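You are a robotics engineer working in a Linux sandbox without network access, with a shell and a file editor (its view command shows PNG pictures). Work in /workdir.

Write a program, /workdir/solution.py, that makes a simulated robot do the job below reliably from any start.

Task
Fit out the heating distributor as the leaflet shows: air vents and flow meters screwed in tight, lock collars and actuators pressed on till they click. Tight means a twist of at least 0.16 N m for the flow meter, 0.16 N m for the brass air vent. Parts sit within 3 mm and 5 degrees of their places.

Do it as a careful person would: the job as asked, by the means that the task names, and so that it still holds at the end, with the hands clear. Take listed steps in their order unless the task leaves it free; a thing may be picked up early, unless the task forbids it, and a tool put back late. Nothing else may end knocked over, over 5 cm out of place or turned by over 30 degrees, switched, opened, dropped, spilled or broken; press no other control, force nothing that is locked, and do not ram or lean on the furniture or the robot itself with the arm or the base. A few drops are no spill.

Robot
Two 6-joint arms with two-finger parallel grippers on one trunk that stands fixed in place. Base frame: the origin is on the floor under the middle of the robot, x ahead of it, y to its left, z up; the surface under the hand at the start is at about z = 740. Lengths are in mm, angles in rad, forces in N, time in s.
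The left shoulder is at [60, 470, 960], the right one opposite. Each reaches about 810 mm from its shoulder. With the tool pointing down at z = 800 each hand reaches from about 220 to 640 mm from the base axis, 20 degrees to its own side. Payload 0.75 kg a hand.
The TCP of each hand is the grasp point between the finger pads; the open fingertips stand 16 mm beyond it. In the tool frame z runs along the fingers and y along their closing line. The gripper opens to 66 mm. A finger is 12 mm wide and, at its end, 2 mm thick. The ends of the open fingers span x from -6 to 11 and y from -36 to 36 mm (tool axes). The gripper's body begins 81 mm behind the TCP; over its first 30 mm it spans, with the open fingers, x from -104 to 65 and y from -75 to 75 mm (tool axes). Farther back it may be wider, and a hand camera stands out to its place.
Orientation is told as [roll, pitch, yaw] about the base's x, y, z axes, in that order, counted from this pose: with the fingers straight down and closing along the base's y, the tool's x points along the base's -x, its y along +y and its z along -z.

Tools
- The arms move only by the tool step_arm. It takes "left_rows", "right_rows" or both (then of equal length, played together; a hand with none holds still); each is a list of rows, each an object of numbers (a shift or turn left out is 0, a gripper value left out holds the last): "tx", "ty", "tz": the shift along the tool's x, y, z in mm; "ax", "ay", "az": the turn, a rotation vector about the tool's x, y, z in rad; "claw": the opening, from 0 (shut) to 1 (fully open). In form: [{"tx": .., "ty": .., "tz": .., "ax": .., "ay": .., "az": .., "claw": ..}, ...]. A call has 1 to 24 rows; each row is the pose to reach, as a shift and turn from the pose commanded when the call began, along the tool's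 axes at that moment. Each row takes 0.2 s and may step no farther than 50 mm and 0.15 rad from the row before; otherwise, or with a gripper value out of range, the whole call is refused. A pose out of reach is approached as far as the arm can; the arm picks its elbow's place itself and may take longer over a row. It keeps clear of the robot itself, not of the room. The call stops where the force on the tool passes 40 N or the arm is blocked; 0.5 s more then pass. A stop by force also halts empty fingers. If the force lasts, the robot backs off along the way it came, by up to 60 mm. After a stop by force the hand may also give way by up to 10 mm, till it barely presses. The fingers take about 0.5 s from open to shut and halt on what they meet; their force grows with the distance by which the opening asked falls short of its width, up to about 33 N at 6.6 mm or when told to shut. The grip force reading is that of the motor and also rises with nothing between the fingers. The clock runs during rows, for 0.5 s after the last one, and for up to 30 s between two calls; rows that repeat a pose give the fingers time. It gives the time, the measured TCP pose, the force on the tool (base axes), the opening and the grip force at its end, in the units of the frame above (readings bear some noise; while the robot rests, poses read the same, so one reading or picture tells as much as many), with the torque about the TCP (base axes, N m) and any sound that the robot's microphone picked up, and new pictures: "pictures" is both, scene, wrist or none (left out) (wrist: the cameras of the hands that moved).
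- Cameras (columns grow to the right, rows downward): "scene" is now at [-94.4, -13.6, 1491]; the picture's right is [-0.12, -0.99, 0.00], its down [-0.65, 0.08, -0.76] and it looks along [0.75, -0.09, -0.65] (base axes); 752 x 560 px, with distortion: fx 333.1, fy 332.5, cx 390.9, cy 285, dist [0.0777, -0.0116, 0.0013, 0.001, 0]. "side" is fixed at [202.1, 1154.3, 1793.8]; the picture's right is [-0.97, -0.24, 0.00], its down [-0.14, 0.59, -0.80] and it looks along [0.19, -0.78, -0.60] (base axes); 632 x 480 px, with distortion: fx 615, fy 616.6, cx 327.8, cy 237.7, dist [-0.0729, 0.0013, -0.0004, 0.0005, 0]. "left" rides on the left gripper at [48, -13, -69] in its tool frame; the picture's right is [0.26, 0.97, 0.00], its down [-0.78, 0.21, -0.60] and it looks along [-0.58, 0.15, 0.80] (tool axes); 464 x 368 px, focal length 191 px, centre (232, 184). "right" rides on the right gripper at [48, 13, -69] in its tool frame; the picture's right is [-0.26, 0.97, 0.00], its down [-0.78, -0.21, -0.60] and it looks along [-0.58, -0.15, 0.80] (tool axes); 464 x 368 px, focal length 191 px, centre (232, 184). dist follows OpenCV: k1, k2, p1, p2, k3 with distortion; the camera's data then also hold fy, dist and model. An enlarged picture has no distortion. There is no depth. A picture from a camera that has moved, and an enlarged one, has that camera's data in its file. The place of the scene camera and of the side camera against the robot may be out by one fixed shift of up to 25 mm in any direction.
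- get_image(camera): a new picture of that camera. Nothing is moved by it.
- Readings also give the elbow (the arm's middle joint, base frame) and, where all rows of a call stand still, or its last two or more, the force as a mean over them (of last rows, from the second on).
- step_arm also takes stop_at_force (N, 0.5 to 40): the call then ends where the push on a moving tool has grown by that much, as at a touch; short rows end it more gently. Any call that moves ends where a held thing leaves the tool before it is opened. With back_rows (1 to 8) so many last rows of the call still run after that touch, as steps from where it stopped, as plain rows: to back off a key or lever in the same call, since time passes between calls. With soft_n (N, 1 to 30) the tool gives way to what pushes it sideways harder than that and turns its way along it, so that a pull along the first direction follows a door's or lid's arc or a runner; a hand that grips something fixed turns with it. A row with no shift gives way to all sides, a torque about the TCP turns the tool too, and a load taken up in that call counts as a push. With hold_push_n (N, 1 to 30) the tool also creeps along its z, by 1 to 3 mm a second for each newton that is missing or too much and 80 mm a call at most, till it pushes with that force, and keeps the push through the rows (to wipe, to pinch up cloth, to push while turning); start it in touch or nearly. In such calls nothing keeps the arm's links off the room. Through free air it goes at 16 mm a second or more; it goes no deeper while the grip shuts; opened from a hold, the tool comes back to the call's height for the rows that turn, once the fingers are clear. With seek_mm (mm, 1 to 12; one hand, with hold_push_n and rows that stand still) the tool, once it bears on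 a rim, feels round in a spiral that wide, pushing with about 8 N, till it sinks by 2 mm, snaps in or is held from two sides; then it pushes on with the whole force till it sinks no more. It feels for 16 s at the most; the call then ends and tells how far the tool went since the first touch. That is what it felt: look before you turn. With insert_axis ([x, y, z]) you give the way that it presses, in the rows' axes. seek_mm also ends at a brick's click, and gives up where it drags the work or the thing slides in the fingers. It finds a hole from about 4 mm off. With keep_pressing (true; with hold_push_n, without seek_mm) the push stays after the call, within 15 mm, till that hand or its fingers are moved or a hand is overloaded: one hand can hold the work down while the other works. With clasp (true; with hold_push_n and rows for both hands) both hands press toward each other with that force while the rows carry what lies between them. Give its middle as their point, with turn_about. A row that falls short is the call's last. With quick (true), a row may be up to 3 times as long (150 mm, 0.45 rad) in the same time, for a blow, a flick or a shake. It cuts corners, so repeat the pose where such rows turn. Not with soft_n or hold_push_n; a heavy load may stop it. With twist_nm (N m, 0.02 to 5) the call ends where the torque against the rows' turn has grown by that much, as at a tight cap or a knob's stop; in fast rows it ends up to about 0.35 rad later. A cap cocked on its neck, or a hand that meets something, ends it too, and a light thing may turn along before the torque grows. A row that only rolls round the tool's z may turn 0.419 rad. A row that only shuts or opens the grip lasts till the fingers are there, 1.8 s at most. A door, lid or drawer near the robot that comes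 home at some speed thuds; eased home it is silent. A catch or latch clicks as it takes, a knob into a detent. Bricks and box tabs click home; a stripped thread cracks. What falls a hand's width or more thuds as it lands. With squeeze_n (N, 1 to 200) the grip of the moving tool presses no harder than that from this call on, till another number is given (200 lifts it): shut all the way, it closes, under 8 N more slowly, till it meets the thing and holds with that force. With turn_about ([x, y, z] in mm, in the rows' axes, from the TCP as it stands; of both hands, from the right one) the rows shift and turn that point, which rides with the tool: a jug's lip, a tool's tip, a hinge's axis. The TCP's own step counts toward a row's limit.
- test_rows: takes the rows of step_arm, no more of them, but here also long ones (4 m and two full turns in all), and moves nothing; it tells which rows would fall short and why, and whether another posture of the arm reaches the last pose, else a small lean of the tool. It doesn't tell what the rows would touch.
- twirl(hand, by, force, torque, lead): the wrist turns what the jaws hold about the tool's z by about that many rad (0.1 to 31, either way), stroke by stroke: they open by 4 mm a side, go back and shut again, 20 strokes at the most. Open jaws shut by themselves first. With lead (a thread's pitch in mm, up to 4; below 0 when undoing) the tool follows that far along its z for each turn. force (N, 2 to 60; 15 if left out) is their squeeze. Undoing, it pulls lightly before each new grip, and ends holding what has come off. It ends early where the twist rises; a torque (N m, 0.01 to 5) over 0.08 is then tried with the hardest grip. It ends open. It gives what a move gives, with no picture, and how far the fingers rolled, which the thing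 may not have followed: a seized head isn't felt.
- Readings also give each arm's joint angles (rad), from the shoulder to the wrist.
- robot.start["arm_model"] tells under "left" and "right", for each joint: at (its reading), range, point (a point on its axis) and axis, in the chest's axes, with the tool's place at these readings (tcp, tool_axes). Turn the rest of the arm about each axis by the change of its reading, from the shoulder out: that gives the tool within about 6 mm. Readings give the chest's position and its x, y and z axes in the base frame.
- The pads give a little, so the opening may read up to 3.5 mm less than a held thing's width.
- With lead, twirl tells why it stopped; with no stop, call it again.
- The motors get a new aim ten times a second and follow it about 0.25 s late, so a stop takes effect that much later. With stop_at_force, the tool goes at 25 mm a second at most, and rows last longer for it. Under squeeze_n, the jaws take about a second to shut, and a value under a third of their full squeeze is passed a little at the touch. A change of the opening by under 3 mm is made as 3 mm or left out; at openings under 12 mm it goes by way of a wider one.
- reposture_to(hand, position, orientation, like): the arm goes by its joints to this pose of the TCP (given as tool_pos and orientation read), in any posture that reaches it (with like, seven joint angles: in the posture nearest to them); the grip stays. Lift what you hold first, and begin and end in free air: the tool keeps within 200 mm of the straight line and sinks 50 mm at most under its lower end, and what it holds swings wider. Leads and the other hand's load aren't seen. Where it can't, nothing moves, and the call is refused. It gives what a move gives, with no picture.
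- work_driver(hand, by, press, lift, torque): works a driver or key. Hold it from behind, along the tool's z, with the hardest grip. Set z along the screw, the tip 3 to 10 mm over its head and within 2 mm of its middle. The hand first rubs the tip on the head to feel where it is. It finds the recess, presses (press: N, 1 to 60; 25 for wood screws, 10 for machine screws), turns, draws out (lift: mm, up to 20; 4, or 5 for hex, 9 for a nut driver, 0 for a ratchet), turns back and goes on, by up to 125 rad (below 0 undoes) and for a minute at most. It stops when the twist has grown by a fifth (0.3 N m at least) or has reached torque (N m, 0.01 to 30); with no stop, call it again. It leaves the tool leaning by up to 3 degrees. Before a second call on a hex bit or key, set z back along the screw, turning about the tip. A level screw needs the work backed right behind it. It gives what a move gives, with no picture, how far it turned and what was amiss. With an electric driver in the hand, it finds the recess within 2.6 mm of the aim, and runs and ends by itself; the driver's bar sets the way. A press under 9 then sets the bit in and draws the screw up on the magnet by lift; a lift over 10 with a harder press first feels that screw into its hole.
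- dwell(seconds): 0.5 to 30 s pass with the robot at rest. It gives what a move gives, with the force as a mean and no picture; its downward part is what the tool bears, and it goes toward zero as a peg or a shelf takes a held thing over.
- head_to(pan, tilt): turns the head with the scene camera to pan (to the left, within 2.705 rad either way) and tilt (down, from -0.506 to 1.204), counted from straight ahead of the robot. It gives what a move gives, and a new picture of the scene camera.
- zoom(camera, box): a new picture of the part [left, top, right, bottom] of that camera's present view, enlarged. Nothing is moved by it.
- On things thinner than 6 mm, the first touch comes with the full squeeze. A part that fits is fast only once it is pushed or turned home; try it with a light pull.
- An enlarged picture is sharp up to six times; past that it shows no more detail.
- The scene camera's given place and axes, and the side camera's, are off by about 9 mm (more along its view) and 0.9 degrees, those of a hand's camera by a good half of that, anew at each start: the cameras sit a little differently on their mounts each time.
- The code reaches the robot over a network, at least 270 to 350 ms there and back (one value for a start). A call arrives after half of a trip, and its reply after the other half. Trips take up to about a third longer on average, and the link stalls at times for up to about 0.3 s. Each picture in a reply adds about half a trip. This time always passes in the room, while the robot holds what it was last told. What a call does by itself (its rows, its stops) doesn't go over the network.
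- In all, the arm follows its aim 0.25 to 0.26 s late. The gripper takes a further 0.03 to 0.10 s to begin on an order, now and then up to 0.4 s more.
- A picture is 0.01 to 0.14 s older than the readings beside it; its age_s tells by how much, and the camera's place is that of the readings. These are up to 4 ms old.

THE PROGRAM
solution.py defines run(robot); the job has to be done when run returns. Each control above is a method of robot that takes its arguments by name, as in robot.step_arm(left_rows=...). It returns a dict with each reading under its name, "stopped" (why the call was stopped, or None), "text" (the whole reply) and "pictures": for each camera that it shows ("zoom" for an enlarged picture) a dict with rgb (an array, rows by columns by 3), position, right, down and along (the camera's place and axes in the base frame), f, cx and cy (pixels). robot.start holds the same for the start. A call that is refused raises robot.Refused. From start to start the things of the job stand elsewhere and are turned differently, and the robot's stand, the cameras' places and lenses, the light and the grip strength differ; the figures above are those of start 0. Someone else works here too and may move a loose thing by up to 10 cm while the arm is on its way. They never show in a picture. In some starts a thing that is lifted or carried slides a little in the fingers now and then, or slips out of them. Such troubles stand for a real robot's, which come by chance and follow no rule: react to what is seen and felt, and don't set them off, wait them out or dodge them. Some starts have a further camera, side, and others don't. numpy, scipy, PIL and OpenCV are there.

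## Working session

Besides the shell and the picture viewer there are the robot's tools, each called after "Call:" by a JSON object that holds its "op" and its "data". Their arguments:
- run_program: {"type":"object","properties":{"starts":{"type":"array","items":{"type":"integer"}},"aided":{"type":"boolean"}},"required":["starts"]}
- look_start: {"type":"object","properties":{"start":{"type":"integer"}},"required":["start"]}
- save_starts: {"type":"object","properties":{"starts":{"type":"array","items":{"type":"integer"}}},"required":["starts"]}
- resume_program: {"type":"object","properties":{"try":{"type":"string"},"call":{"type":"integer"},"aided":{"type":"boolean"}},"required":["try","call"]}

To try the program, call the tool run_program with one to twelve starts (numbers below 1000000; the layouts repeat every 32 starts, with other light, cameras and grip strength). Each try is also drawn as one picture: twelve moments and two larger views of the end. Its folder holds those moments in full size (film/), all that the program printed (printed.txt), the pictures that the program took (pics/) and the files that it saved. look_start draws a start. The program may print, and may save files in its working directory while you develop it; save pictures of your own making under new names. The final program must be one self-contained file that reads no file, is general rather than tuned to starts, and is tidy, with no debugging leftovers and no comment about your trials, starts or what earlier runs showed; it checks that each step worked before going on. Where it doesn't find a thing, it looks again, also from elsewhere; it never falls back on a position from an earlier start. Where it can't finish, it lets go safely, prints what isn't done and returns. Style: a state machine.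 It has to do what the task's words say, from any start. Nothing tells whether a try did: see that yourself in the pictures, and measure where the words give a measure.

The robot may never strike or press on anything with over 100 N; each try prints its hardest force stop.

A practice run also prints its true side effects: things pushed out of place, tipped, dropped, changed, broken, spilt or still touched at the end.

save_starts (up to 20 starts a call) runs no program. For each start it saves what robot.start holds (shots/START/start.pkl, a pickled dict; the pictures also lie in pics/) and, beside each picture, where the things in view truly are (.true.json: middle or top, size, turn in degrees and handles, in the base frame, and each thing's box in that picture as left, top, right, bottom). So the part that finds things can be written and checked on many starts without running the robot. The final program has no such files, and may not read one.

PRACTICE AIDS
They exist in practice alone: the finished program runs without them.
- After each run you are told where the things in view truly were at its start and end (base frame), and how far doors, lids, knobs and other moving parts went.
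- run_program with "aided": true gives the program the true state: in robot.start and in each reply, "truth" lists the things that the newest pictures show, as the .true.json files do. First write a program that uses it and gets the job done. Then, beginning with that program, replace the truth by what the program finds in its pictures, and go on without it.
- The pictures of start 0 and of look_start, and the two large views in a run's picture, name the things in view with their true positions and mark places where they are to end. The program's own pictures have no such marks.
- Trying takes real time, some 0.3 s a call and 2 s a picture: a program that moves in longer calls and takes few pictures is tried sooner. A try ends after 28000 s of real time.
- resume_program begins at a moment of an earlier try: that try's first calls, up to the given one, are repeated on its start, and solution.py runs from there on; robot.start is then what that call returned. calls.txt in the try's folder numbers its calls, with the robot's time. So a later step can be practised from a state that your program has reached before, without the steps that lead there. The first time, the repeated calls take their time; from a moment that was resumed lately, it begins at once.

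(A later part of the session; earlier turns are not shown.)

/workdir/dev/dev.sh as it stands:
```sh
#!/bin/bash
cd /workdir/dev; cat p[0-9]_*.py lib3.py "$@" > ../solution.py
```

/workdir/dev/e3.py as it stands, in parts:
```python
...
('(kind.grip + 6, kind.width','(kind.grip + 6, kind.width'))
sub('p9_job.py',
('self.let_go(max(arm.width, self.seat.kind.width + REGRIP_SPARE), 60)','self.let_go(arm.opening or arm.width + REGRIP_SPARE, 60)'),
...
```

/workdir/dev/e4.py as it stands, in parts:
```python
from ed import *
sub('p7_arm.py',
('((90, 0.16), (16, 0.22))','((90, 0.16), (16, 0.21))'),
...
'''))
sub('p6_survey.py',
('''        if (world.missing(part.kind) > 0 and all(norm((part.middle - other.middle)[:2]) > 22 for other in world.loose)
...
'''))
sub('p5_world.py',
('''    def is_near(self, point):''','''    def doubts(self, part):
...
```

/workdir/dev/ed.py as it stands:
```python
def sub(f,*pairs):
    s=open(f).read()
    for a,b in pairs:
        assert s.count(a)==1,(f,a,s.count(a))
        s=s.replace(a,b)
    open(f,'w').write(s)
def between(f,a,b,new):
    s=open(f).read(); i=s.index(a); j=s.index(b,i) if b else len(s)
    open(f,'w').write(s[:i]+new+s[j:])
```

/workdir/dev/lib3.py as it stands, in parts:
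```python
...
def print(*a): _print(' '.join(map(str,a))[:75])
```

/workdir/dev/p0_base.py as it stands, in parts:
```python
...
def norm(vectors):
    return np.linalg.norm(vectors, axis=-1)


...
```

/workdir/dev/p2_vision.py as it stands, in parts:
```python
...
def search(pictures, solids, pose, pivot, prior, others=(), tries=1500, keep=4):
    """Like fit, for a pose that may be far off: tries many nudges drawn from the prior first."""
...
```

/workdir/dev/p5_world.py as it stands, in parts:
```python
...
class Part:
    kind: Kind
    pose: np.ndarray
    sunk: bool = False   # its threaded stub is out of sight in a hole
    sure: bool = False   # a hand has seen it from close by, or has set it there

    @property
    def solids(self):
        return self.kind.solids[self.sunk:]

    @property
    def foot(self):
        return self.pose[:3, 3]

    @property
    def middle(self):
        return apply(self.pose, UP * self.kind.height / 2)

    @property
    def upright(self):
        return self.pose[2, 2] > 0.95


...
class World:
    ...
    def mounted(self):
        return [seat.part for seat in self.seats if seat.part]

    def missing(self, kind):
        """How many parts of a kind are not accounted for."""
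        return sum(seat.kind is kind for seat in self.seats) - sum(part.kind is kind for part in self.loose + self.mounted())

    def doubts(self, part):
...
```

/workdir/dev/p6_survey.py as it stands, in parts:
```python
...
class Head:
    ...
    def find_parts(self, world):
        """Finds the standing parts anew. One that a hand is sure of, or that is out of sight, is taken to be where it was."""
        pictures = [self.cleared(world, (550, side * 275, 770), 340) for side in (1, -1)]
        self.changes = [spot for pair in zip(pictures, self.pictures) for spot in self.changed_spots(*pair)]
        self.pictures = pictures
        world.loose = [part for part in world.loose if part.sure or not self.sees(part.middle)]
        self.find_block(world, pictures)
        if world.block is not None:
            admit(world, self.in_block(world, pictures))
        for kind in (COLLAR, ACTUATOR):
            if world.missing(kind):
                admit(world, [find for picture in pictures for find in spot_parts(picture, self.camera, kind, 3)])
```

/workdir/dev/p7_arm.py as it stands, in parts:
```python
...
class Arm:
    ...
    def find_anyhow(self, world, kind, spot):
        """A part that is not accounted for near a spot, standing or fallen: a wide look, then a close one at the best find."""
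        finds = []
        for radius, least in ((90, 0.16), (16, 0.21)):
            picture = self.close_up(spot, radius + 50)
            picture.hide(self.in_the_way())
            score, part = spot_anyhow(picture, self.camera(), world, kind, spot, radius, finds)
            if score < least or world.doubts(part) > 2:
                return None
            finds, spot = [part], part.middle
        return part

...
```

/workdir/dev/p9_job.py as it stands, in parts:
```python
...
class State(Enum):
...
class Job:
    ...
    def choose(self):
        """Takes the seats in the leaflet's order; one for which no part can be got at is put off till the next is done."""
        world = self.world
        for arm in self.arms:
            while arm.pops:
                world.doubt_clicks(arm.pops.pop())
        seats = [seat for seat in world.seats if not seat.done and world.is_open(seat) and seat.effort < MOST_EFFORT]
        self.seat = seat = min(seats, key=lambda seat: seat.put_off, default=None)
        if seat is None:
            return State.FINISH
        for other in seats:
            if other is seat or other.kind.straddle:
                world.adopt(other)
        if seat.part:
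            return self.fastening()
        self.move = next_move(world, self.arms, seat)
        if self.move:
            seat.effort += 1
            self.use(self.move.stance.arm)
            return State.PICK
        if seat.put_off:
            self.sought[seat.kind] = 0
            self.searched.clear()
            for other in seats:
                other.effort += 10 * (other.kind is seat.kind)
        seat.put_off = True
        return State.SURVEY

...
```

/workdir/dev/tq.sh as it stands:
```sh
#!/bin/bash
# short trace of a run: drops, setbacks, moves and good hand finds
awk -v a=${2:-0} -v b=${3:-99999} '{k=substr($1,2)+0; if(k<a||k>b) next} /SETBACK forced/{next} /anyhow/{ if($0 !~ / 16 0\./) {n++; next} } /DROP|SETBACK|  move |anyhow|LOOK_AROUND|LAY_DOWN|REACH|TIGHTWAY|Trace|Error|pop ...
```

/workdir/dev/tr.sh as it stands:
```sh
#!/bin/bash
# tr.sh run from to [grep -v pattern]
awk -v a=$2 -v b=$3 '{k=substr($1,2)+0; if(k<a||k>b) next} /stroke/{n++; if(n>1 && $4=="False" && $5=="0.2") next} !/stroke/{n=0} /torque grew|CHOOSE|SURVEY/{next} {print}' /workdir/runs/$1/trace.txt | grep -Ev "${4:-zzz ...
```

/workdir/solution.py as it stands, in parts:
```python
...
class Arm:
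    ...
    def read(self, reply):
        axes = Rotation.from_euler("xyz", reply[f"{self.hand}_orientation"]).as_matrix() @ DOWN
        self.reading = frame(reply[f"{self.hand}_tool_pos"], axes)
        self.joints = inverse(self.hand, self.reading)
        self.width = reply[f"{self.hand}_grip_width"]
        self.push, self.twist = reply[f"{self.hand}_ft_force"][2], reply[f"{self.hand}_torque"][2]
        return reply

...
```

Call:
{"op": "run_program", "data": {"starts": [37,38,39,40,41,42,32,33,76,77,78,162], "aided": true}}

```text
start 37: the program ran to its end; ended at 2190 s after 1041 calls; force stops 0; side effects: none; picture: runs/029_start37/film.png
truly, at the start (base frame, mm): brass air vent middle [439.0, 260.0, 787.0], turned -88.0 degrees; brass air vent middle [441.0, 190.0, 787.0], turned -88.0 degrees; flow meter middle [370.0, 283.0, 788.0], turned -88.0 degrees; flow meter middle [372.0, 223.0, 788.0], turned -88.0 degrees; flow meter middle [374.0, 163.0, 788.0], turned -88.0 degrees; red lock collar middle [507.0, -218.0, 753.0], turned -69.0 degrees; red lock collar middle [464.0, -321.0, 753.0], turned -74.0 degrees; red lock collar middle [417.0, -392.0, 753.0], turned -76.0 degrees; white valve actuator middle [451.0, -150.0, 767.0], turned -92.0 degrees; white valve actuator middle [542.0, -321.0, 767.0], turned -112.0 degrees; white valve actuator middle [664.0, -390.0, 767.0], turned -113.0 degrees; drilled wooden block middle [406.0, 224.0, 751.0], turned -88.0 degrees
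truly, at the end (base frame, mm): brass air vent middle [500.0, -132.0, 847.0], turned -103.0 degrees; brass air vent middle [600.0, -132.0, 847.0], turned -92.0 degrees; flow meter middle [500.0, 45.0, 848.0], turned -116.0 degrees; flow meter middle [500.0, -10.0, 848.0], turned -111.0 degrees; flow meter middle [500.0, -65.0, 848.0], turned -124.0 degrees; red lock collar middle [500.0, 45.0, 830.0], turned -78.0 degrees; red lock collar middle [500.0, -10.0, 830.0], turned 6.0 degrees; red lock collar middle [500.0, -65.0, 830.0], turned 7.0 degrees; white valve actuator middle [600.0, 45.0, 838.0], turned -106.0 degrees; white valve actuator middle [600.0, -65.0, 838.0], turned -12.0 degrees; white valve actuator middle [600.0, -10.0, 838.0], turned -33.0 degrees
All parts are fitted.

start 38: the program ran to its end; ended at 2270 s after 1120 calls; force stops 0; side effects: none; picture: runs/029_start38/film.png
truly, at the start (base frame, mm): brass air vent middle [473.0, 267.0, 787.0], turned -110.0 degrees; brass air vent middle [448.0, 201.0, 787.0], turned -110.0 degrees; flow meter middle [418.0, 314.0, 788.0], turned -110.0 degrees; flow meter middle [397.0, 257.0, 788.0], turned -110.0 degrees; flow meter middle [376.0, 201.0, 788.0], turned -110.0 degrees; red lock collar middle [480.0, -249.0, 753.0], turned -90.0 degrees; red lock collar middle [423.0, -280.0, 753.0], turned -70.0 degrees; red lock collar middle [369.0, -367.0, 753.0], turned -84.0 degrees; white valve actuator middle [606.0, -222.0, 767.0], turned -124.0 degrees; white valve actuator middle [540.0, -317.0, 767.0], turned -77.0 degrees; white valve actuator middle [567.0, -428.0, 767.0], turned -109.0 degrees; drilled wooden block middle [429.0, 246.0, 751.0], turned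 -110.0 degrees
truly, at the end (base frame, mm): brass air vent middle [600.0, -132.0, 847.0], turned -60.0 degrees; brass air vent middle [500.0, -132.0, 847.0], turned -36.0 degrees; flow meter middle [500.0, 45.0, 848.0], turned -147.0 degrees; flow meter middle [500.0, -10.0, 848.0], turned -136.0 degrees; flow meter middle [500.0, -65.0, 848.0], turned -153.0 degrees; red lock collar middle [500.0, -10.0, 830.0], turned -24.0 degrees; red lock collar middle [500.0, 45.0, 830.0], turned -86.0 degrees; red lock collar middle [500.0, -65.0, 830.0], turned -116.0 degrees; white valve actuator middle [600.0, 45.0, 838.0], turned -78.0 degrees; white valve actuator middle [600.0, -10.0, 838.0], turned -77.0 degrees; white valve actuator middle [600.0, -65.0, 838.0], turned -77.0 degrees
All parts are fitted.

start 39: the program ran to its end; ended at 2342 s after 1092 calls; force stops 1, the hardest at 40 N; side effects: none; picture: runs/029_start39/film.png
truly, at the start (base frame, mm): brass air vent middle [483.0, 251.0, 787.0], turned -78.0 degrees; brass air vent middle [498.0, 182.0, 787.0], turned -78.0 degrees; flow meter middle [411.0, 260.0, 788.0], turned -78.0 degrees; flow meter middle [424.0, 202.0, 788.0], turned -78.0 degrees; flow meter middle [437.0, 143.0, 788.0], turned -78.0 degrees; red lock collar middle [429.0, -193.0, 753.0], turned -77.0 degrees; red lock collar middle [481.0, -315.0, 753.0], turned -119.0 degrees; red lock collar middle [461.0, -378.0, 753.0], turned -120.0 degrees; white valve actuator middle [566.0, -274.0, 767.0], turned -109.0 degrees; white valve actuator middle [669.0, -223.0, 767.0], turned -122.0 degrees; white valve actuator middle [639.0, -379.0, 767.0], turned -69.0 degrees; drilled wooden block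 middle [458.0, 209.0, 751.0], turned -78.0 degrees
truly, at the end (base frame, mm): brass air vent middle [500.0, -132.0, 847.0], turned -106.0 degrees; brass air vent middle [600.0, -132.0, 847.0], turned -57.0 degrees; flow meter middle [500.0, -10.0, 848.0], turned -24.0 degrees; flow meter middle [500.0, 45.0, 848.0], turned -8.0 degrees; flow meter middle [500.0, -65.0, 848.0], turned -112.0 degrees; red lock collar middle [500.0, 45.0, 830.0], turned 19.0 degrees; red lock collar middle [500.0, -10.0, 830.0], turned -46.0 degrees; red lock collar middle [500.0, -65.0, 830.0], turned -29.0 degrees; white valve actuator middle [600.0, -65.0, 838.0], turned -125.0 degrees; white valve actuator middle [600.0, -10.0, 838.0], turned -131.0 degrees; white valve actuator middle [600.0, 45.0, 838.0], turned -40.0 degrees
PUT: the air vent does not go in
All parts are fitted.

start 40: the program ran to its end; ended at 2161 s after 1038 calls; force stops 0; side effects: none; picture: runs/029_start40/film.png
truly, at the start (base frame, mm): brass air vent middle [565.0, 276.0, 787.0], turned -78.0 degrees; brass air vent middle [579.0, 208.0, 787.0], turned -78.0 degrees; flow meter middle [493.0, 287.0, 788.0], turned -78.0 degrees; flow meter middle [506.0, 228.0, 788.0], turned -78.0 degrees; flow meter middle [518.0, 169.0, 788.0], turned -78.0 degrees; red lock collar middle [428.0, -144.0, 753.0], turned -98.0 degrees; red lock collar middle [532.0, -286.0, 753.0], turned -127.0 degrees; red lock collar middle [431.0, -388.0, 753.0], turned -90.0 degrees; white valve actuator middle [605.0, -249.0, 767.0], turned -85.0 degrees; white valve actuator middle [635.0, -347.0, 767.0], turned -78.0 degrees; white valve actuator middle [548.0, -415.0, 767.0],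 turned -99.0 degrees
truly, at the end (base frame, mm): brass air vent middle [500.0, -132.0, 847.0], turned -63.0 degrees; brass air vent middle [600.0, -132.0, 847.0], turned -59.0 degrees; flow meter middle [500.0, 45.0, 848.0], turned -34.0 degrees; flow meter middle [500.0, -65.0, 848.0], turned -113.0 degrees; flow meter middle [500.0, -10.0, 848.0], turned -31.0 degrees; red lock collar middle [500.0, -10.0, 830.0], turned -48.0 degrees; red lock collar middle [500.0, 45.0, 830.0], turned -116.0 degrees; red lock collar middle [500.0, -65.0, 830.0], turned -113.0 degrees; white valve actuator middle [600.0, 45.0, 838.0], turned 5.0 degrees; white valve actuator middle [600.0, -10.0, 838.0], turned -3.0 degrees; white valve actuator middle [600.0, -65.0, 838.0], turned -69.0 degrees
All parts are fitted.

start 41: the program ran to its end; ended at 2177 s after 1081 calls; force stops 0; side effects: none; picture: runs/029_start41/film.png
truly, at the start (base frame, mm): brass air vent middle [665.0, 314.0, 787.0], turned -73.0 degrees; brass air vent middle [685.0, 247.0, 787.0], turned -73.0 degrees; flow meter middle [592.0, 318.0, 788.0], turned -73.0 degrees; flow meter middle [610.0, 261.0, 788.0], turned -73.0 degrees; flow meter middle [627.0, 203.0, 788.0], turned -73.0 degrees; red lock collar middle [426.0, -242.0, 753.0], turned -108.0 degrees; red lock collar middle [488.0, -338.0, 753.0], turned -102.0 degrees; red lock collar middle [424.0, -341.0, 753.0], turned -78.0 degrees; white valve actuator middle [588.0, -261.0, 767.0], turned -125.0 degrees; white valve actuator middle [606.0, -338.0, 767.0], turned -65.0 degrees; white valve actuator middle [551.0, -463.0, 767.0], turned -82.0 degrees
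truly, at the end (base frame, mm): brass air vent middle [600.0, -132.0, 847.0], turned -63.0 degrees; brass air vent middle [500.0, -132.0, 847.0], turned -54.0 degrees; flow meter middle [500.0, -10.0, 848.0], turned -44.0 degrees; flow meter middle [500.0, 45.0, 848.0], turned -44.0 degrees; flow meter middle [500.0, -65.0, 848.0], turned -113.0 degrees; red lock collar middle [500.0, -10.0, 830.0], turned -37.0 degrees; red lock collar middle [500.0, 45.0, 830.0], turned 0.0 degrees; red lock collar middle [500.0, -65.0, 830.0], turned 2.0 degrees; white valve actuator middle [600.0, 45.0, 838.0], turned -49.0 degrees; white valve actuator middle [600.0, -10.0, 838.0], turned 10.0 degrees; white valve actuator middle [600.0, -65.0, 838.0], turned 44.0 degrees
All parts are fitted.

start 42: the program ran to its end; ended at 2364 s after 1125 calls; force stops 0; side effects: none; picture: runs/029_start42/film.png
truly, at the start (base frame, mm): brass air vent middle [604.0, 278.0, 787.0], turned -113.0 degrees; brass air vent middle [576.0, 213.0, 787.0], turned -113.0 degrees; flow meter middle [551.0, 327.0, 788.0], turned -113.0 degrees; flow meter middle [528.0, 272.0, 788.0], turned -113.0 degrees; flow meter middle [504.0, 217.0, 788.0], turned -113.0 degrees; red lock collar middle [569.0, -177.0, 753.0], turned -67.0 degrees; red lock collar middle [525.0, -336.0, 753.0], turned -89.0 degrees; red lock collar middle [344.0, -318.0, 753.0], turned -129.0 degrees; white valve actuator middle [457.0, -177.0, 767.0], turned -125.0 degrees; white valve actuator middle [600.0, -336.0, 767.0], turned -64.0 degrees; white valve actuator middle [667.0, -405.0, 767.0], turned -81.0 degrees; drilled wooden block middle [559.0, 259.0, 751.0], turned -113.0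 degrees
truly, at the end (base frame, mm): brass air vent middle [500.0, -132.0, 847.0], turned -103.0 degrees; brass air vent middle [600.0, -132.0, 847.0], turned -117.0 degrees; flow meter middle [500.0, -65.0, 848.0], turned -83.0 degrees; flow meter middle [500.0, -10.0, 848.0], turned -71.0 degrees; flow meter middle [500.0, 45.0, 848.0], turned -60.0 degrees; red lock collar middle [500.0, 45.0, 830.0], turned -80.0 degrees; red lock collar middle [500.0, -10.0, 830.0], turned 1.0 degrees; red lock collar middle [500.0, -65.0, 830.0], turned -54.0 degrees; white valve actuator middle [600.0, -65.0, 838.0], turned -40.0 degrees; white valve actuator middle [600.0, -10.0, 838.0], turned 6.0 degrees; white valve actuator middle [600.0, 45.0, 838.0], turned -36.0 degrees
PICK: the lock collar is not where it was seen
All parts are fitted.

start 32: the program ran to its end; ended at 2345 s after 1155 calls; force stops 1, the hardest at 40 N; side effects: none; picture: runs/029_start32/film.png
truly, at the start (base frame, mm): brass air vent middle [624.0, 274.0, 787.0], turned -83.0 degrees; brass air vent middle [632.0, 204.0, 787.0], turned -83.0 degrees; flow meter middle [553.0, 290.0, 788.0], turned -83.0 degrees; flow meter middle [560.0, 231.0, 788.0], turned -83.0 degrees; flow meter middle [567.0, 171.0, 788.0], turned -83.0 degrees; red lock collar middle [491.0, -184.0, 753.0], turned -96.0 degrees; red lock collar middle [489.0, -335.0, 753.0], turned -123.0 degrees; red lock collar middle [386.0, -388.0, 753.0], turned -74.0 degrees; white valve actuator middle [551.0, -189.0, 767.0], turned -98.0 degrees; white valve actuator middle [545.0, -253.0, 767.0], turned -82.0 degrees; white valve actuator middle [583.0, -370.0, 767.0], turned -69.0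 degrees
truly, at the end (base frame, mm): brass air vent middle [600.0, -132.0, 847.0], turned -85.0 degrees; brass air vent middle [500.0, -132.0, 847.0], turned -73.0 degrees; flow meter middle [500.0, 45.0, 848.0], turned -114.0 degrees; flow meter middle [500.0, -65.0, 848.0], turned -138.0 degrees; flow meter middle [500.0, -10.0, 848.0], turned -44.0 degrees; red lock collar middle [500.0, -65.0, 830.0], turned -95.0 degrees; red lock collar middle [500.0, 45.0, 830.0], turned -137.0 degrees; red lock collar middle [500.0, -10.0, 830.0], turned -83.0 degrees; white valve actuator middle [600.0, -10.0, 838.0], turned -114.0 degrees; white valve actuator middle [600.0, -65.0, 838.0], turned -63.0 degrees; white valve actuator middle [600.0, 45.0, 838.0], turned -18.0 degrees
PUT: the left arm was stopped: stopped in row 6 (left hand): the force on t
All parts are fitted.

start 33: the program ran to its end; ended at 2281 s after 1096 calls; force stops 0; side effects: none; picture: runs/029_start33/film.png
truly, at the start (base frame, mm): brass air vent middle [540.0, 270.0, 787.0], turned -88.0 degrees; brass air vent middle [542.0, 200.0, 787.0], turned -88.0 degrees; flow meter middle [471.0, 293.0, 788.0], turned -88.0 degrees; flow meter middle [473.0, 233.0, 788.0], turned -88.0 degrees; flow meter middle [475.0, 173.0, 788.0], turned -88.0 degrees; red lock collar middle [399.0, -250.0, 753.0], turned -108.0 degrees; red lock collar middle [477.0, -295.0, 753.0], turned -88.0 degrees; red lock collar middle [387.0, -326.0, 753.0], turned -75.0 degrees; white valve actuator middle [580.0, -190.0, 767.0], turned -94.0 degrees; white valve actuator middle [671.0, -342.0, 767.0], turned -52.0 degrees; white valve actuator middle [535.0, -387.0, 767.0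], turned -91.0 degrees; drilled wooden block middle [507.0, 234.0, 751.0], turned -88.0 degrees
truly, at the end (base frame, mm): brass air vent middle [500.0, -132.0, 847.0], turned -38.0 degrees; brass air vent middle [600.0, -132.0, 847.0], turned -44.0 degrees; flow meter middle [500.0, 45.0, 848.0], turned -31.0 degrees; flow meter middle [500.0, -10.0, 848.0], turned -41.0 degrees; flow meter middle [500.0, -65.0, 848.0], turned -119.0 degrees; red lock collar middle [500.0, -10.0, 830.0], turned -62.0 degrees; red lock collar middle [500.0, 45.0, 830.0], turned -89.0 degrees; red lock collar middle [500.0, -65.0, 830.0], turned -91.0 degrees; white valve actuator middle [600.0, -10.0, 838.0], turned -100.0 degrees; white valve actuator middle [600.0, 45.0, 838.0], turned 53.0 degrees; white valve actuator middle [600.0, -65.0, 838.0], turned -121.0 degrees
PICK: the lock collar is not where it was seen
All parts are fitted.

start 76: the program ran to its end; ended at 2242 s after 1105 calls; force stops 0; side effects: none; picture: runs/029_start76/film.png
truly, at the start (base frame, mm): brass air vent middle [541.0, 294.0, 787.0], turned -86.0 degrees; brass air vent middle [546.0, 225.0, 787.0], turned -86.0 degrees; flow meter middle [471.0, 314.0, 788.0], turned -86.0 degrees; flow meter middle [476.0, 254.0, 788.0], turned -86.0 degrees; flow meter middle [480.0, 195.0, 788.0], turned -86.0 degrees; red lock collar middle [385.0, -143.0, 753.0], turned -117.0 degrees; red lock collar middle [438.0, -241.0, 753.0], turned -96.0 degrees; red lock collar middle [359.0, -294.0, 753.0], turned -66.0 degrees; white valve actuator middle [551.0, -219.0, 767.0], turned -96.0 degrees; white valve actuator middle [579.0, -293.0, 767.0], turned -112.0 degrees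; white valve actuator middle [549.0, -382.0, 767.0], turned -105.0 degrees; drilled wooden block middle [510.0, 257.0, 751.0], turned -86.0 degrees
truly, at the end (base frame, mm): brass air vent middle [500.0, -132.0, 847.0], turned -110.0 degrees; brass air vent middle [600.0, -132.0, 847.0], turned -45.0 degrees; flow meter middle [500.0, 45.0, 848.0], turned -25.0 degrees; flow meter middle [500.0, -10.0, 848.0], turned -26.0 degrees; flow meter middle [500.0, -65.0, 848.0], turned -127.0 degrees; red lock collar middle [500.0, 45.0, 830.0], turned -102.0 degrees; red lock collar middle [500.0, -10.0, 830.0], turned -121.0 degrees; red lock collar middle [500.0, -65.0, 830.0], turned -105.0 degrees; white valve actuator middle [600.0, -65.0, 838.0], turned -81.0 degrees; white valve actuator middle [600.0, -10.0, 838.0], turned -121.0 degrees; white valve actuator middle [600.0, 45.0, 838.0], turned -130.0 degrees
PICK: the right arm was stopped: stopped in row 2 (right hand): the held th
All parts are fitted.

start 77: the program ran to its end; ended at 2236 s after 1081 calls; force stops 0; side effects: none; picture: runs/029_start77/film.png
truly, at the start (base frame, mm): brass air vent middle [551.0, 332.0, 787.0], turned -64.0 degrees; brass air vent middle [581.0, 269.0, 787.0], turned -64.0 degrees; flow meter middle [479.0, 325.0, 788.0], turned -64.0 degrees; flow meter middle [505.0, 271.0, 788.0], turned -64.0 degrees; flow meter middle [531.0, 217.0, 788.0], turned -64.0 degrees; red lock collar middle [349.0, -194.0, 753.0], turned -88.0 degrees; red lock collar middle [418.0, -217.0, 753.0], turned -95.0 degrees; red lock collar middle [497.0, -446.0, 753.0], turned -61.0 degrees; white valve actuator middle [660.0, -267.0, 767.0], turned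 -88.0 degrees; white valve actuator middle [556.0, -210.0, 767.0], turned -92.0 degrees; white valve actuator middle [608.0, -376.0, 767.0], turned -112.0 degrees; drilled wooden block middle [535.0, 286.0, 751.0], turned -64.0 degrees
truly, at the end (base frame, mm): brass air vent middle [500.0, -132.0, 847.0], turned -86.0 degrees; brass air vent middle [600.0, -132.0, 847.0], turned -58.0 degrees; flow meter middle [500.0, 45.0, 848.0], turned -116.0 degrees; flow meter middle [500.0, -10.0, 848.0], turned -115.0 degrees; flow meter middle [500.0, -65.0, 848.0], turned -113.0 degrees; red lock collar middle [500.0, -65.0, 830.0], turned -142.0 degrees; red lock collar middle [500.0, 45.0, 830.0], turned -21.0 degrees; red lock collar middle [500.0, -10.0, 830.0], turned 24.0 degrees; white valve actuator middle [600.0, 45.0, 838.0], turned -18.0 degrees; white valve actuator middle [600.0, -10.0, 838.0], turned -106.0 degrees; white valve actuator middle [600.0, -65.0, 838.0], turned -7.0 degrees
All parts are fitted.

start 78: the program ran to its end; ended at 2235 s after 1113 calls; force stops 0; side effects: none; picture: runs/029_start78/film.png
truly, at the start (base frame, mm): brass air vent middle [530.0, 304.0, 787.0], turned -92.0 degrees; brass air vent middle [528.0, 234.0, 787.0], turned -92.0 degrees; flow meter middle [463.0, 331.0, 788.0], turned -92.0 degrees; flow meter middle [461.0, 271.0, 788.0], turned -92.0 degrees; flow meter middle [460.0, 211.0, 788.0], turned -92.0 degrees; red lock collar middle [406.0, -132.0, 753.0], turned -70.0 degrees; red lock collar middle [503.0, -327.0, 753.0], turned -115.0 degrees; red lock collar middle [462.0, -443.0, 753.0], turned -81.0 degrees; white valve actuator middle [584.0, -218.0, 767.0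], turned -102.0 degrees; white valve actuator middle [625.0, -322.0, 767.0], turned -61.0 degrees; white valve actuator middle [585.0, -401.0, 767.0], turned -85.0 degrees; drilled wooden block middle [495.0, 270.0, 751.0], turned -92.0 degrees
truly, at the end (base frame, mm): brass air vent middle [500.0, -132.0, 847.0], turned -112.0 degrees; brass air vent middle [600.0, -132.0, 847.0], turned -108.0 degrees; flow meter middle [500.0, 45.0, 848.0], turned -133.0 degrees; flow meter middle [500.0, -10.0, 848.0], turned -128.0 degrees; flow meter middle [500.0, -65.0, 848.0], turned -133.0 degrees; red lock collar middle [500.0, 45.0, 830.0], turned -55.0 degrees; red lock collar middle [500.0, -10.0, 830.0], turned -48.0 degrees; red lock collar middle [500.0, -65.0, 830.0], turned 8.0 degrees; white valve actuator middle [600.0, -10.0, 838.0], turned -112.0 degrees; white valve actuator middle [600.0, 45.0, 838.0], turned -45.0 degrees; white valve actuator middle [600.0, -65.0, 838.0], turned 45.0 degrees
All parts are fitted.

start 162: the program ran to its end; ended at 2946 s after 1517 calls; force stops 0; side effects: none; picture: runs/029_start162/film.png
truly, at the start (base frame, mm): brass air vent middle [493.0, -302.0, 787.0], turned 82.0 degrees; brass air vent middle [502.0, -232.0, 787.0], turned 82.0 degrees; flow meter middle [557.0, -336.0, 788.0], turned 82.0 degrees; flow meter middle [565.0, -276.0, 788.0], turned 82.0 degrees; flow meter middle [573.0, -217.0, 788.0], turned 82.0 degrees; red lock collar middle [723.0, 195.0, 753.0], turned 70.0 degrees; red lock collar middle [577.0, 321.0, 753.0], turned 113.0 degrees; red lock collar middle [646.0, 374.0, 753.0], turned 94.0 degrees; white valve actuator middle [558.0, 164.0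, 767.0], turned 117.0 degrees; white valve actuator middle [549.0, 255.0, 767.0], turned 102.0 degrees; white valve actuator middle [477.0, 314.0, 767.0], turned 81.0 degrees; leaflet middle [310.0, 42.0, 873.0], turned 85.0 degrees; drilled wooden block middle [531.0, -272.0, 751.0], turned 82.0 degrees
truly, at the end (base frame, mm): brass air vent middle [600.0, 132.0, 847.0], turned -119.0 degrees; brass air vent middle [500.0, 132.0, 847.0], turned 122.0 degrees; flow meter middle [600.0, -45.0, 848.0], turned 162.0 degrees; flow meter middle [600.0, 10.0, 848.0], turned 173.0 degrees; flow meter middle [600.0, 65.0, 848.0], turned 178.0 degrees; red lock collar middle [600.0, 65.0, 830.0], turned 81.0 degrees; red lock collar middle [600.0, 10.0, 830.0], turned -150.0 degrees; red lock collar middle [600.0, -45.0, 830.0], turned 68.0 degrees; white valve actuator middle [500.0, -45.0, 838.0], turned 132.0 degrees; white valve actuator middle [549.0, 255.0, 767.0], turned 102.0 degrees; white valve actuator middle [500.0, 10.0, 838.0], turned 102.0 degrees
PICK: the actuator is not where it was seen
Not done: actuator
```

```bash
cd /workdir/dev; ./tq.sh 029_start162 0 140; ./tq.sh 029_start162 1330; grep -n "loose" /workdir/runs/029_start162/trace.txt | sed 's/  */ /g' | cut -c1-200 | sed -n '1,2p;$p'; tail -12 /workdir/runs/029_start162/trace.txt | cut -c1-150
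```

```text
[41] LOOK_AROUND t=103 cpu=47
(5 looks) [62] anyhow actuator [495 -142] 16 0.18 at [505 -144 761] tilt 92 az 82 TRUE d[44 314 5.9] tilt 0
(12 looks) [137] anyhow actuator [226 -118] 16 0.21 at [232 -107 772] tilt 153 az 2 TRUE d[317 277 -5.5] tilt 0
[139] move actuator [547 169 740 ] l t0.30 h5 m8.3 -> [412 362 740 ] 8.2
[1363] move collar [714 201 740 ] l t0.70 h-25 m7.7 -> [591 71 822 ] 7.8
[1409] move actuator [544 199 739] l t0.50 h-60 m8.6 -> [492 -38 811] 8.7
[1461] move actuator [466 318 740 ] l t0.50 h-70 m8.5 -> [492 16 811] 8.6
11:[41] loose ven[ 487 -295] ven[ 496 -226] met[ 559 -270] met[ 551 -329] met[ 567 -210] col[568 327] col[714 202] col[636 380] act[548 170] act[539 260] block True
42:[154] loose act*[ 220 -108] act[544 200] ven[ 486 -295] ven[ 496 -226] met[ 558 -270] met[ 550 -329] met[ 566 -210] col[568 327] col[714 202] col[636 380] act[539 260] block True
581:[1517] loose act*[ 220 -108] block True
[1511]   loose act*[ 220 -108] block True
[1511] CHOOSE t=2864 cpu=295
[1511] SURVEY t=2864 cpu=318
[1513]   loose act*[ 220 -108] block True
[1513] CHOOSE t=2864 cpu=319
[1513] SURVEY t=2864 cpu=348
[1515]   loose act*[ 220 -108] block True
[1515] CHOOSE t=2864 cpu=348
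[1515] SURVEY t=2864 cpu=373
[1517]   loose act*[ 220 -108] block True
[1517] CHOOSE t=2864 cpu=373
[1517] FINISH t=2864 cpu=373
```

```bash
cd /workdir/dev; cat /workdir/runs/02[3-9]_*/trace.txt | grep "anyhow" | grep " 16 0\." | sed 's/  */ /g; s/\[ /[/g' | python3 -c "
import sys,re
import numpy as np
T={};F={}
for l in sys.stdin:
    m=re.search(r'anyhow (.*?) \[.* 16 (0\.\d+) at .*tilt (\d+) az.*TRUE d\[(.*?)\] tilt (\d+)',l)
    if not m: continue
    d=np.linalg.norm([float(x) for x in m[4].split()])
    (T if d<8 else F).setdefault(m[1],[]).append((float(m[2]),int(m[3])))
for k in T: print('true ',k,sorted(T[k])[:14],len(T[k]))
for k in F: print('false',k,sorted(F[k])[::-1][:14],len(F[k]))
"; ./tq.sh 029_start39 | grep -B1 -A2 SETBACK; ./tq.sh 029_start32 | grep -B1 -A2 SETBACK
```

```text
true  flow meter [(0.3, 0), (0.35, 94), (0.36, 94), (0.47, 95), (0.49, 96)] 5
true  air vent [(0.3, 1), (0.36, 90), (0.42, 90), (0.43, 0), (0.53, 89)] 5
true  lock collar [(0.37, 2), (0.42, 1), (0.43, 175), (0.54, 179), (0.56, 177), (0.57, 0), (0.57, 90), (0.59, 0), (0.6, 0), (0.63, 0), (0.66, 0)] 11
true  actuator [(0.32, 86), (0.45, 0), (0.46, 0), (0.5, 90), (0.52, 90), (0.53, 0), (0.53, 0), (0.53, 0), (0.53, 1), (0.54, 0), (0.54, 0), (0.54, 1), (0.55, 0), (0.56, 0)] 17
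false air vent [(0.15, 92)] 1
false flow meter [(0.32, 89), (0.25, 87)] 2
false actuator [(0.33, 89), (0.3, 72), (0.28, 55), (0.27, 178), (0.26, 77), (0.26, 77), (0.25, 75), (0.24, 73), (0.21, 153), (0.21, 86), (0.19, 94), (0.18, 92), (0.18, 91), (0.16, 92)] 18
false lock collar [(0.3, 95), (0.27, 92), (0.27, 91), (0.26, 18), (0.25, 92), (0.25, 18), (0.24, 92), (0.23, 89), (0.23, 17), (0.2, 90), (0.2, 14), (0.19, 89), (0.19, 88), (0.18, 91)] 35
[226] move vent [518 4.1 811 ] r t0.50 h45 m9.0 -> [519 -117 816 ] 8.7
[252] SETBACK the vent does not go in
[363] move meter [454 156 751 ] l t0.70 h10 m7.5 -> [518 -50 817] 7.1
[510] move meter [427 273 751 ] l t0.50 h-75 m8.5 -> [518 4.1 817] 8.1
[346] move meter [543 228 751 ] l t0.70 h10 m7.6 -> [487 -67 817] 7.6
[368] SETBACK the left arm was stopped: the force on the tool passed its limit at 40 N
[578] move meter [550 169 751 ] l t0.50 h-55 m8.7 -> [486 -12 817] 8.2
[728] move meter [535 289 751 ] l t0.50 h20 m8.6 -> [485 42 817] 8.6
```

```bash
cd /workdir/dev; python3 - <<'E'
from ed import *
sub('p7_arm.py',("((90, 0.16), (16, 0.21))","((90, 0.16), (16, 0.27))"))
sub('p5_world.py',
("""    sunk: bool = False   # its threaded stub is out of sight in a hole
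    sure: bool = False   # a hand has seen it from close by, or has set it there
""","""    sunk: bool = False     # its threaded stub is out of sight in a hole
    sure: bool = False     # a hand has seen it from close by, or has set it there
    counted: bool = True   # no longer once no hand could get at it: another one is then looked for
"""),
("""        return sum(seat.kind is kind for seat in self.seats) - sum(part.kind is kind for part in self.loose + self.mounted())
""","""        known = [part for part in self.loose + self.mounted() if part.counted]
        return sum(seat.kind is kind for seat in self.seats) - sum(part.kind is kind for part in known)
"""))
sub('p9_job.py',("""        if seat.put_off:
            self.sought[seat.kind] = 0
""","""        barred = [part for part in world.loose if part.kind is seat.kind and part.counted]
        for part in barred:
            part.counted, part.sure = False, True
        if barred:
            return State.SURVEY
        if seat.put_off:
            self.sought[seat.kind] = 0
"""))
sub('p6_survey.py',("            if world.missing(kind):\n","            if world.missing(kind) > 0:\n"))
E
sed -n '/def choose/,/def fastening/p' p9_job.py; ./tr.sh 029_start39 240 275 bearings | head -30; ./tr.sh 029_start32 355 385 bearings | head -24
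```

```text
    def choose(self):
        """Takes the seats in the leaflet's order; one for which no part can be got at is put off till the next is done."""
        world = self.world
        for arm in self.arms:
            while arm.pops:
                world.doubt_clicks(arm.pops.pop())
        seats = [seat for seat in world.seats if not seat.done and world.is_open(seat) and seat.effort < MOST_EFFORT]
        self.seat = seat = min(seats, key=lambda seat: seat.put_off, default=None)
        if seat is None:
            return State.FINISH
        for other in seats:
            if other is seat or other.kind.straddle:
                world.adopt(other)
        if seat.part:
            return self.fastening()
        self.move = next_move(world, self.arms, seat)
        if self.move:
            seat.effort += 1
            self.use(self.move.stance.arm)
            return State.PICK
        barred = [part for part in world.loose if part.kind is seat.kind and part.counted]
        for part in barred:
            part.counted, part.sure = False, True
        if barred:
            return State.SURVEY
        if seat.put_off:
            self.sought[seat.kind] = 0
            self.searched.clear()
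            for other in seats:
                other.effort += 10 * (other.kind is seat.kind)
        seat.put_off = True
        return State.SURVEY

    def fastening(self):
[240] hold 0.42 w 31.5 tip [-0.7 -0.2 37.5] tilt [-0.6 -0.2] TRUE d[1. 0. 2.4] tilt 0
[240] PUT t=570 cpu=98
[244] hold 0.40 w 31.5 tip [-0.6 -0.2 37.6] tilt [0.1 0. ] TRUE d[ 0.5 1.2 -0.8] tilt 0
[245] settled [-0.7 -0.3 1.1]
[247] hold 0.44 w 31.5 tip [-0.5 -0.2 37.5] tilt [-0.4 -0. ] TRUE d[ 0.2 0.7 -1.2] tilt 0
[248] settled [ 0.7 1.1 -2.2]
[250] circle [0.4 2.3 2.2] F[-3.4 -1.2 -4.7] Tz -0.11
[250] lower True [0.4 2.3 2.2] to 0.0 F[-3.4 -1.2 -4.7] Tz -0.11
[252] hold 0.46 w 31.5 tip [-0.1 -0.2 37.4] tilt [0.3 2.5] TRUE d[ 0.7 1.7 -0.1] tilt 3
[252] SETBACK the air vent does not go in
[252] RECOVER t=589 cpu=101
[254] PUT t=594 cpu=101
[258] hold 0.41 w 31.5 tip [-0. -0.2 37.3] tilt [-0.2 0.2] TRUE d[ 0.6 0.3 -0.7] tilt 1
[260] settled [ 0.6 -1.6 -0.6]
[262] hold 0.43 w 31.5 tip [-0.1 -0.2 37.4] tilt [ 0. -0.1] TRUE d[1.1 0.1 0.3] tilt 0
[263] settled [-0. -0. 0.3]
[264] lower True [-0.8 -0.8 0.6] to 0.0 F[-4. -4.5 8.5] Tz 0.1
[266] hold 0.44 w 31.5 tip [-0.2 -0.1 37.4] tilt [-0.3 -0.1] TRUE d[ 0.1 0.2 -0.5] tilt 0
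[267] stroke 100 False 0.2 w 31.5 F[-10.7 -11.5 6.2] Tz 0.17 [-0.1 1.8 0.6]
[269] fasten r t0.50 h15±50 m8.5
[269] SCREW t=616 cpu=104
[274] find 0.28 n78 [-0.2 -0.7 3. ] TRUE d[ 0. -0.3 2.5] tilt 0
[274] height 5.5 TRUE d[ 0. -0.3 5. ] tilt 0
[356] closed 24.1 F[-2.4 2.1 6.4] Tz -0.11
[359] hold 0.50 w 24.1 tip [ 0.4 -0.1 17.2] tilt [-1.7 -1.9] TRUE d[-0.5 -1.3 0.7] tilt 1
[359] PUT t=824 cpu=135
[363] hold 0.50 w 24.1 tip [ 0.4 -0.1 17.2] tilt [ 0.1 -0.2] TRUE d[ 0.3 -0.5 0.3] tilt 2
[364] settled [-0.8 -1.5 3.9]
[366] hold 0.49 w 24.1 tip [ 0.4 -0.1 17.2] tilt [-0.3 0.4] TRUE d[0.3 0.4 0.2] tilt 2
[367] settled [ 0.4 -0.6 2.6]
[368] >> stopped in row 6 (left hand): the force on the tool passed its limit at 40 N (the readings are from after the 
[368] SETBACK the left arm was stopped: stopped in row 6 (left hand): the force on the tool passed its limit at 40 N (the readings are from after the 
[368] RECOVER t=839 cpu=137
[370] PUT t=842 cpu=137
[374] hold 0.50 w 24.5 tip [ 0.2 -0. 17.3] tilt [-2.1 1.6] TRUE d[-1.4 1.5 0.5] tilt 1
[375] settled [-1.8 -0. -2.2]
[377] hold 0.53 w 24.5 tip [ 0.3 0. 17.3] tilt [ 0.5 -0. ] TRUE d[0.3 0.1 0. ] tilt 3
[378] settled [0.2 0.6 0. ]
[379] lower True [ 0.5 -0.4 -0.5] to 0.0 F[ 2.8 -3.3 7.1] Tz 0.02
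[381] hold 0.49 w 24.5 tip [ 0.2 -0. 17.4] tilt [-1.1 0.7] TRUE d[-1. 0.6 0.8] tilt 0
[382] stroke 30 False 0.2 w 24.5 F[-13.3 12.3 5.1] Tz 0.08 [ 0.3 -0.4 0.4]
[384] fasten l t0.70 h-65±20 m6.6
[384] SCREW t=862 cpu=142
```

```bash
cd /workdir/dev; python3 - <<'E'
from ed import *
sub('p5_world.py',("[part for part in self.loose + self.mounted() if part.counted]","[part for part in self.loose if part.counted] + self.mounted()"))
E
./dev.sh; python3 -c "import ast;ast.parse(open('/workdir/solution.py').read())"
```

```text
(no output)
```

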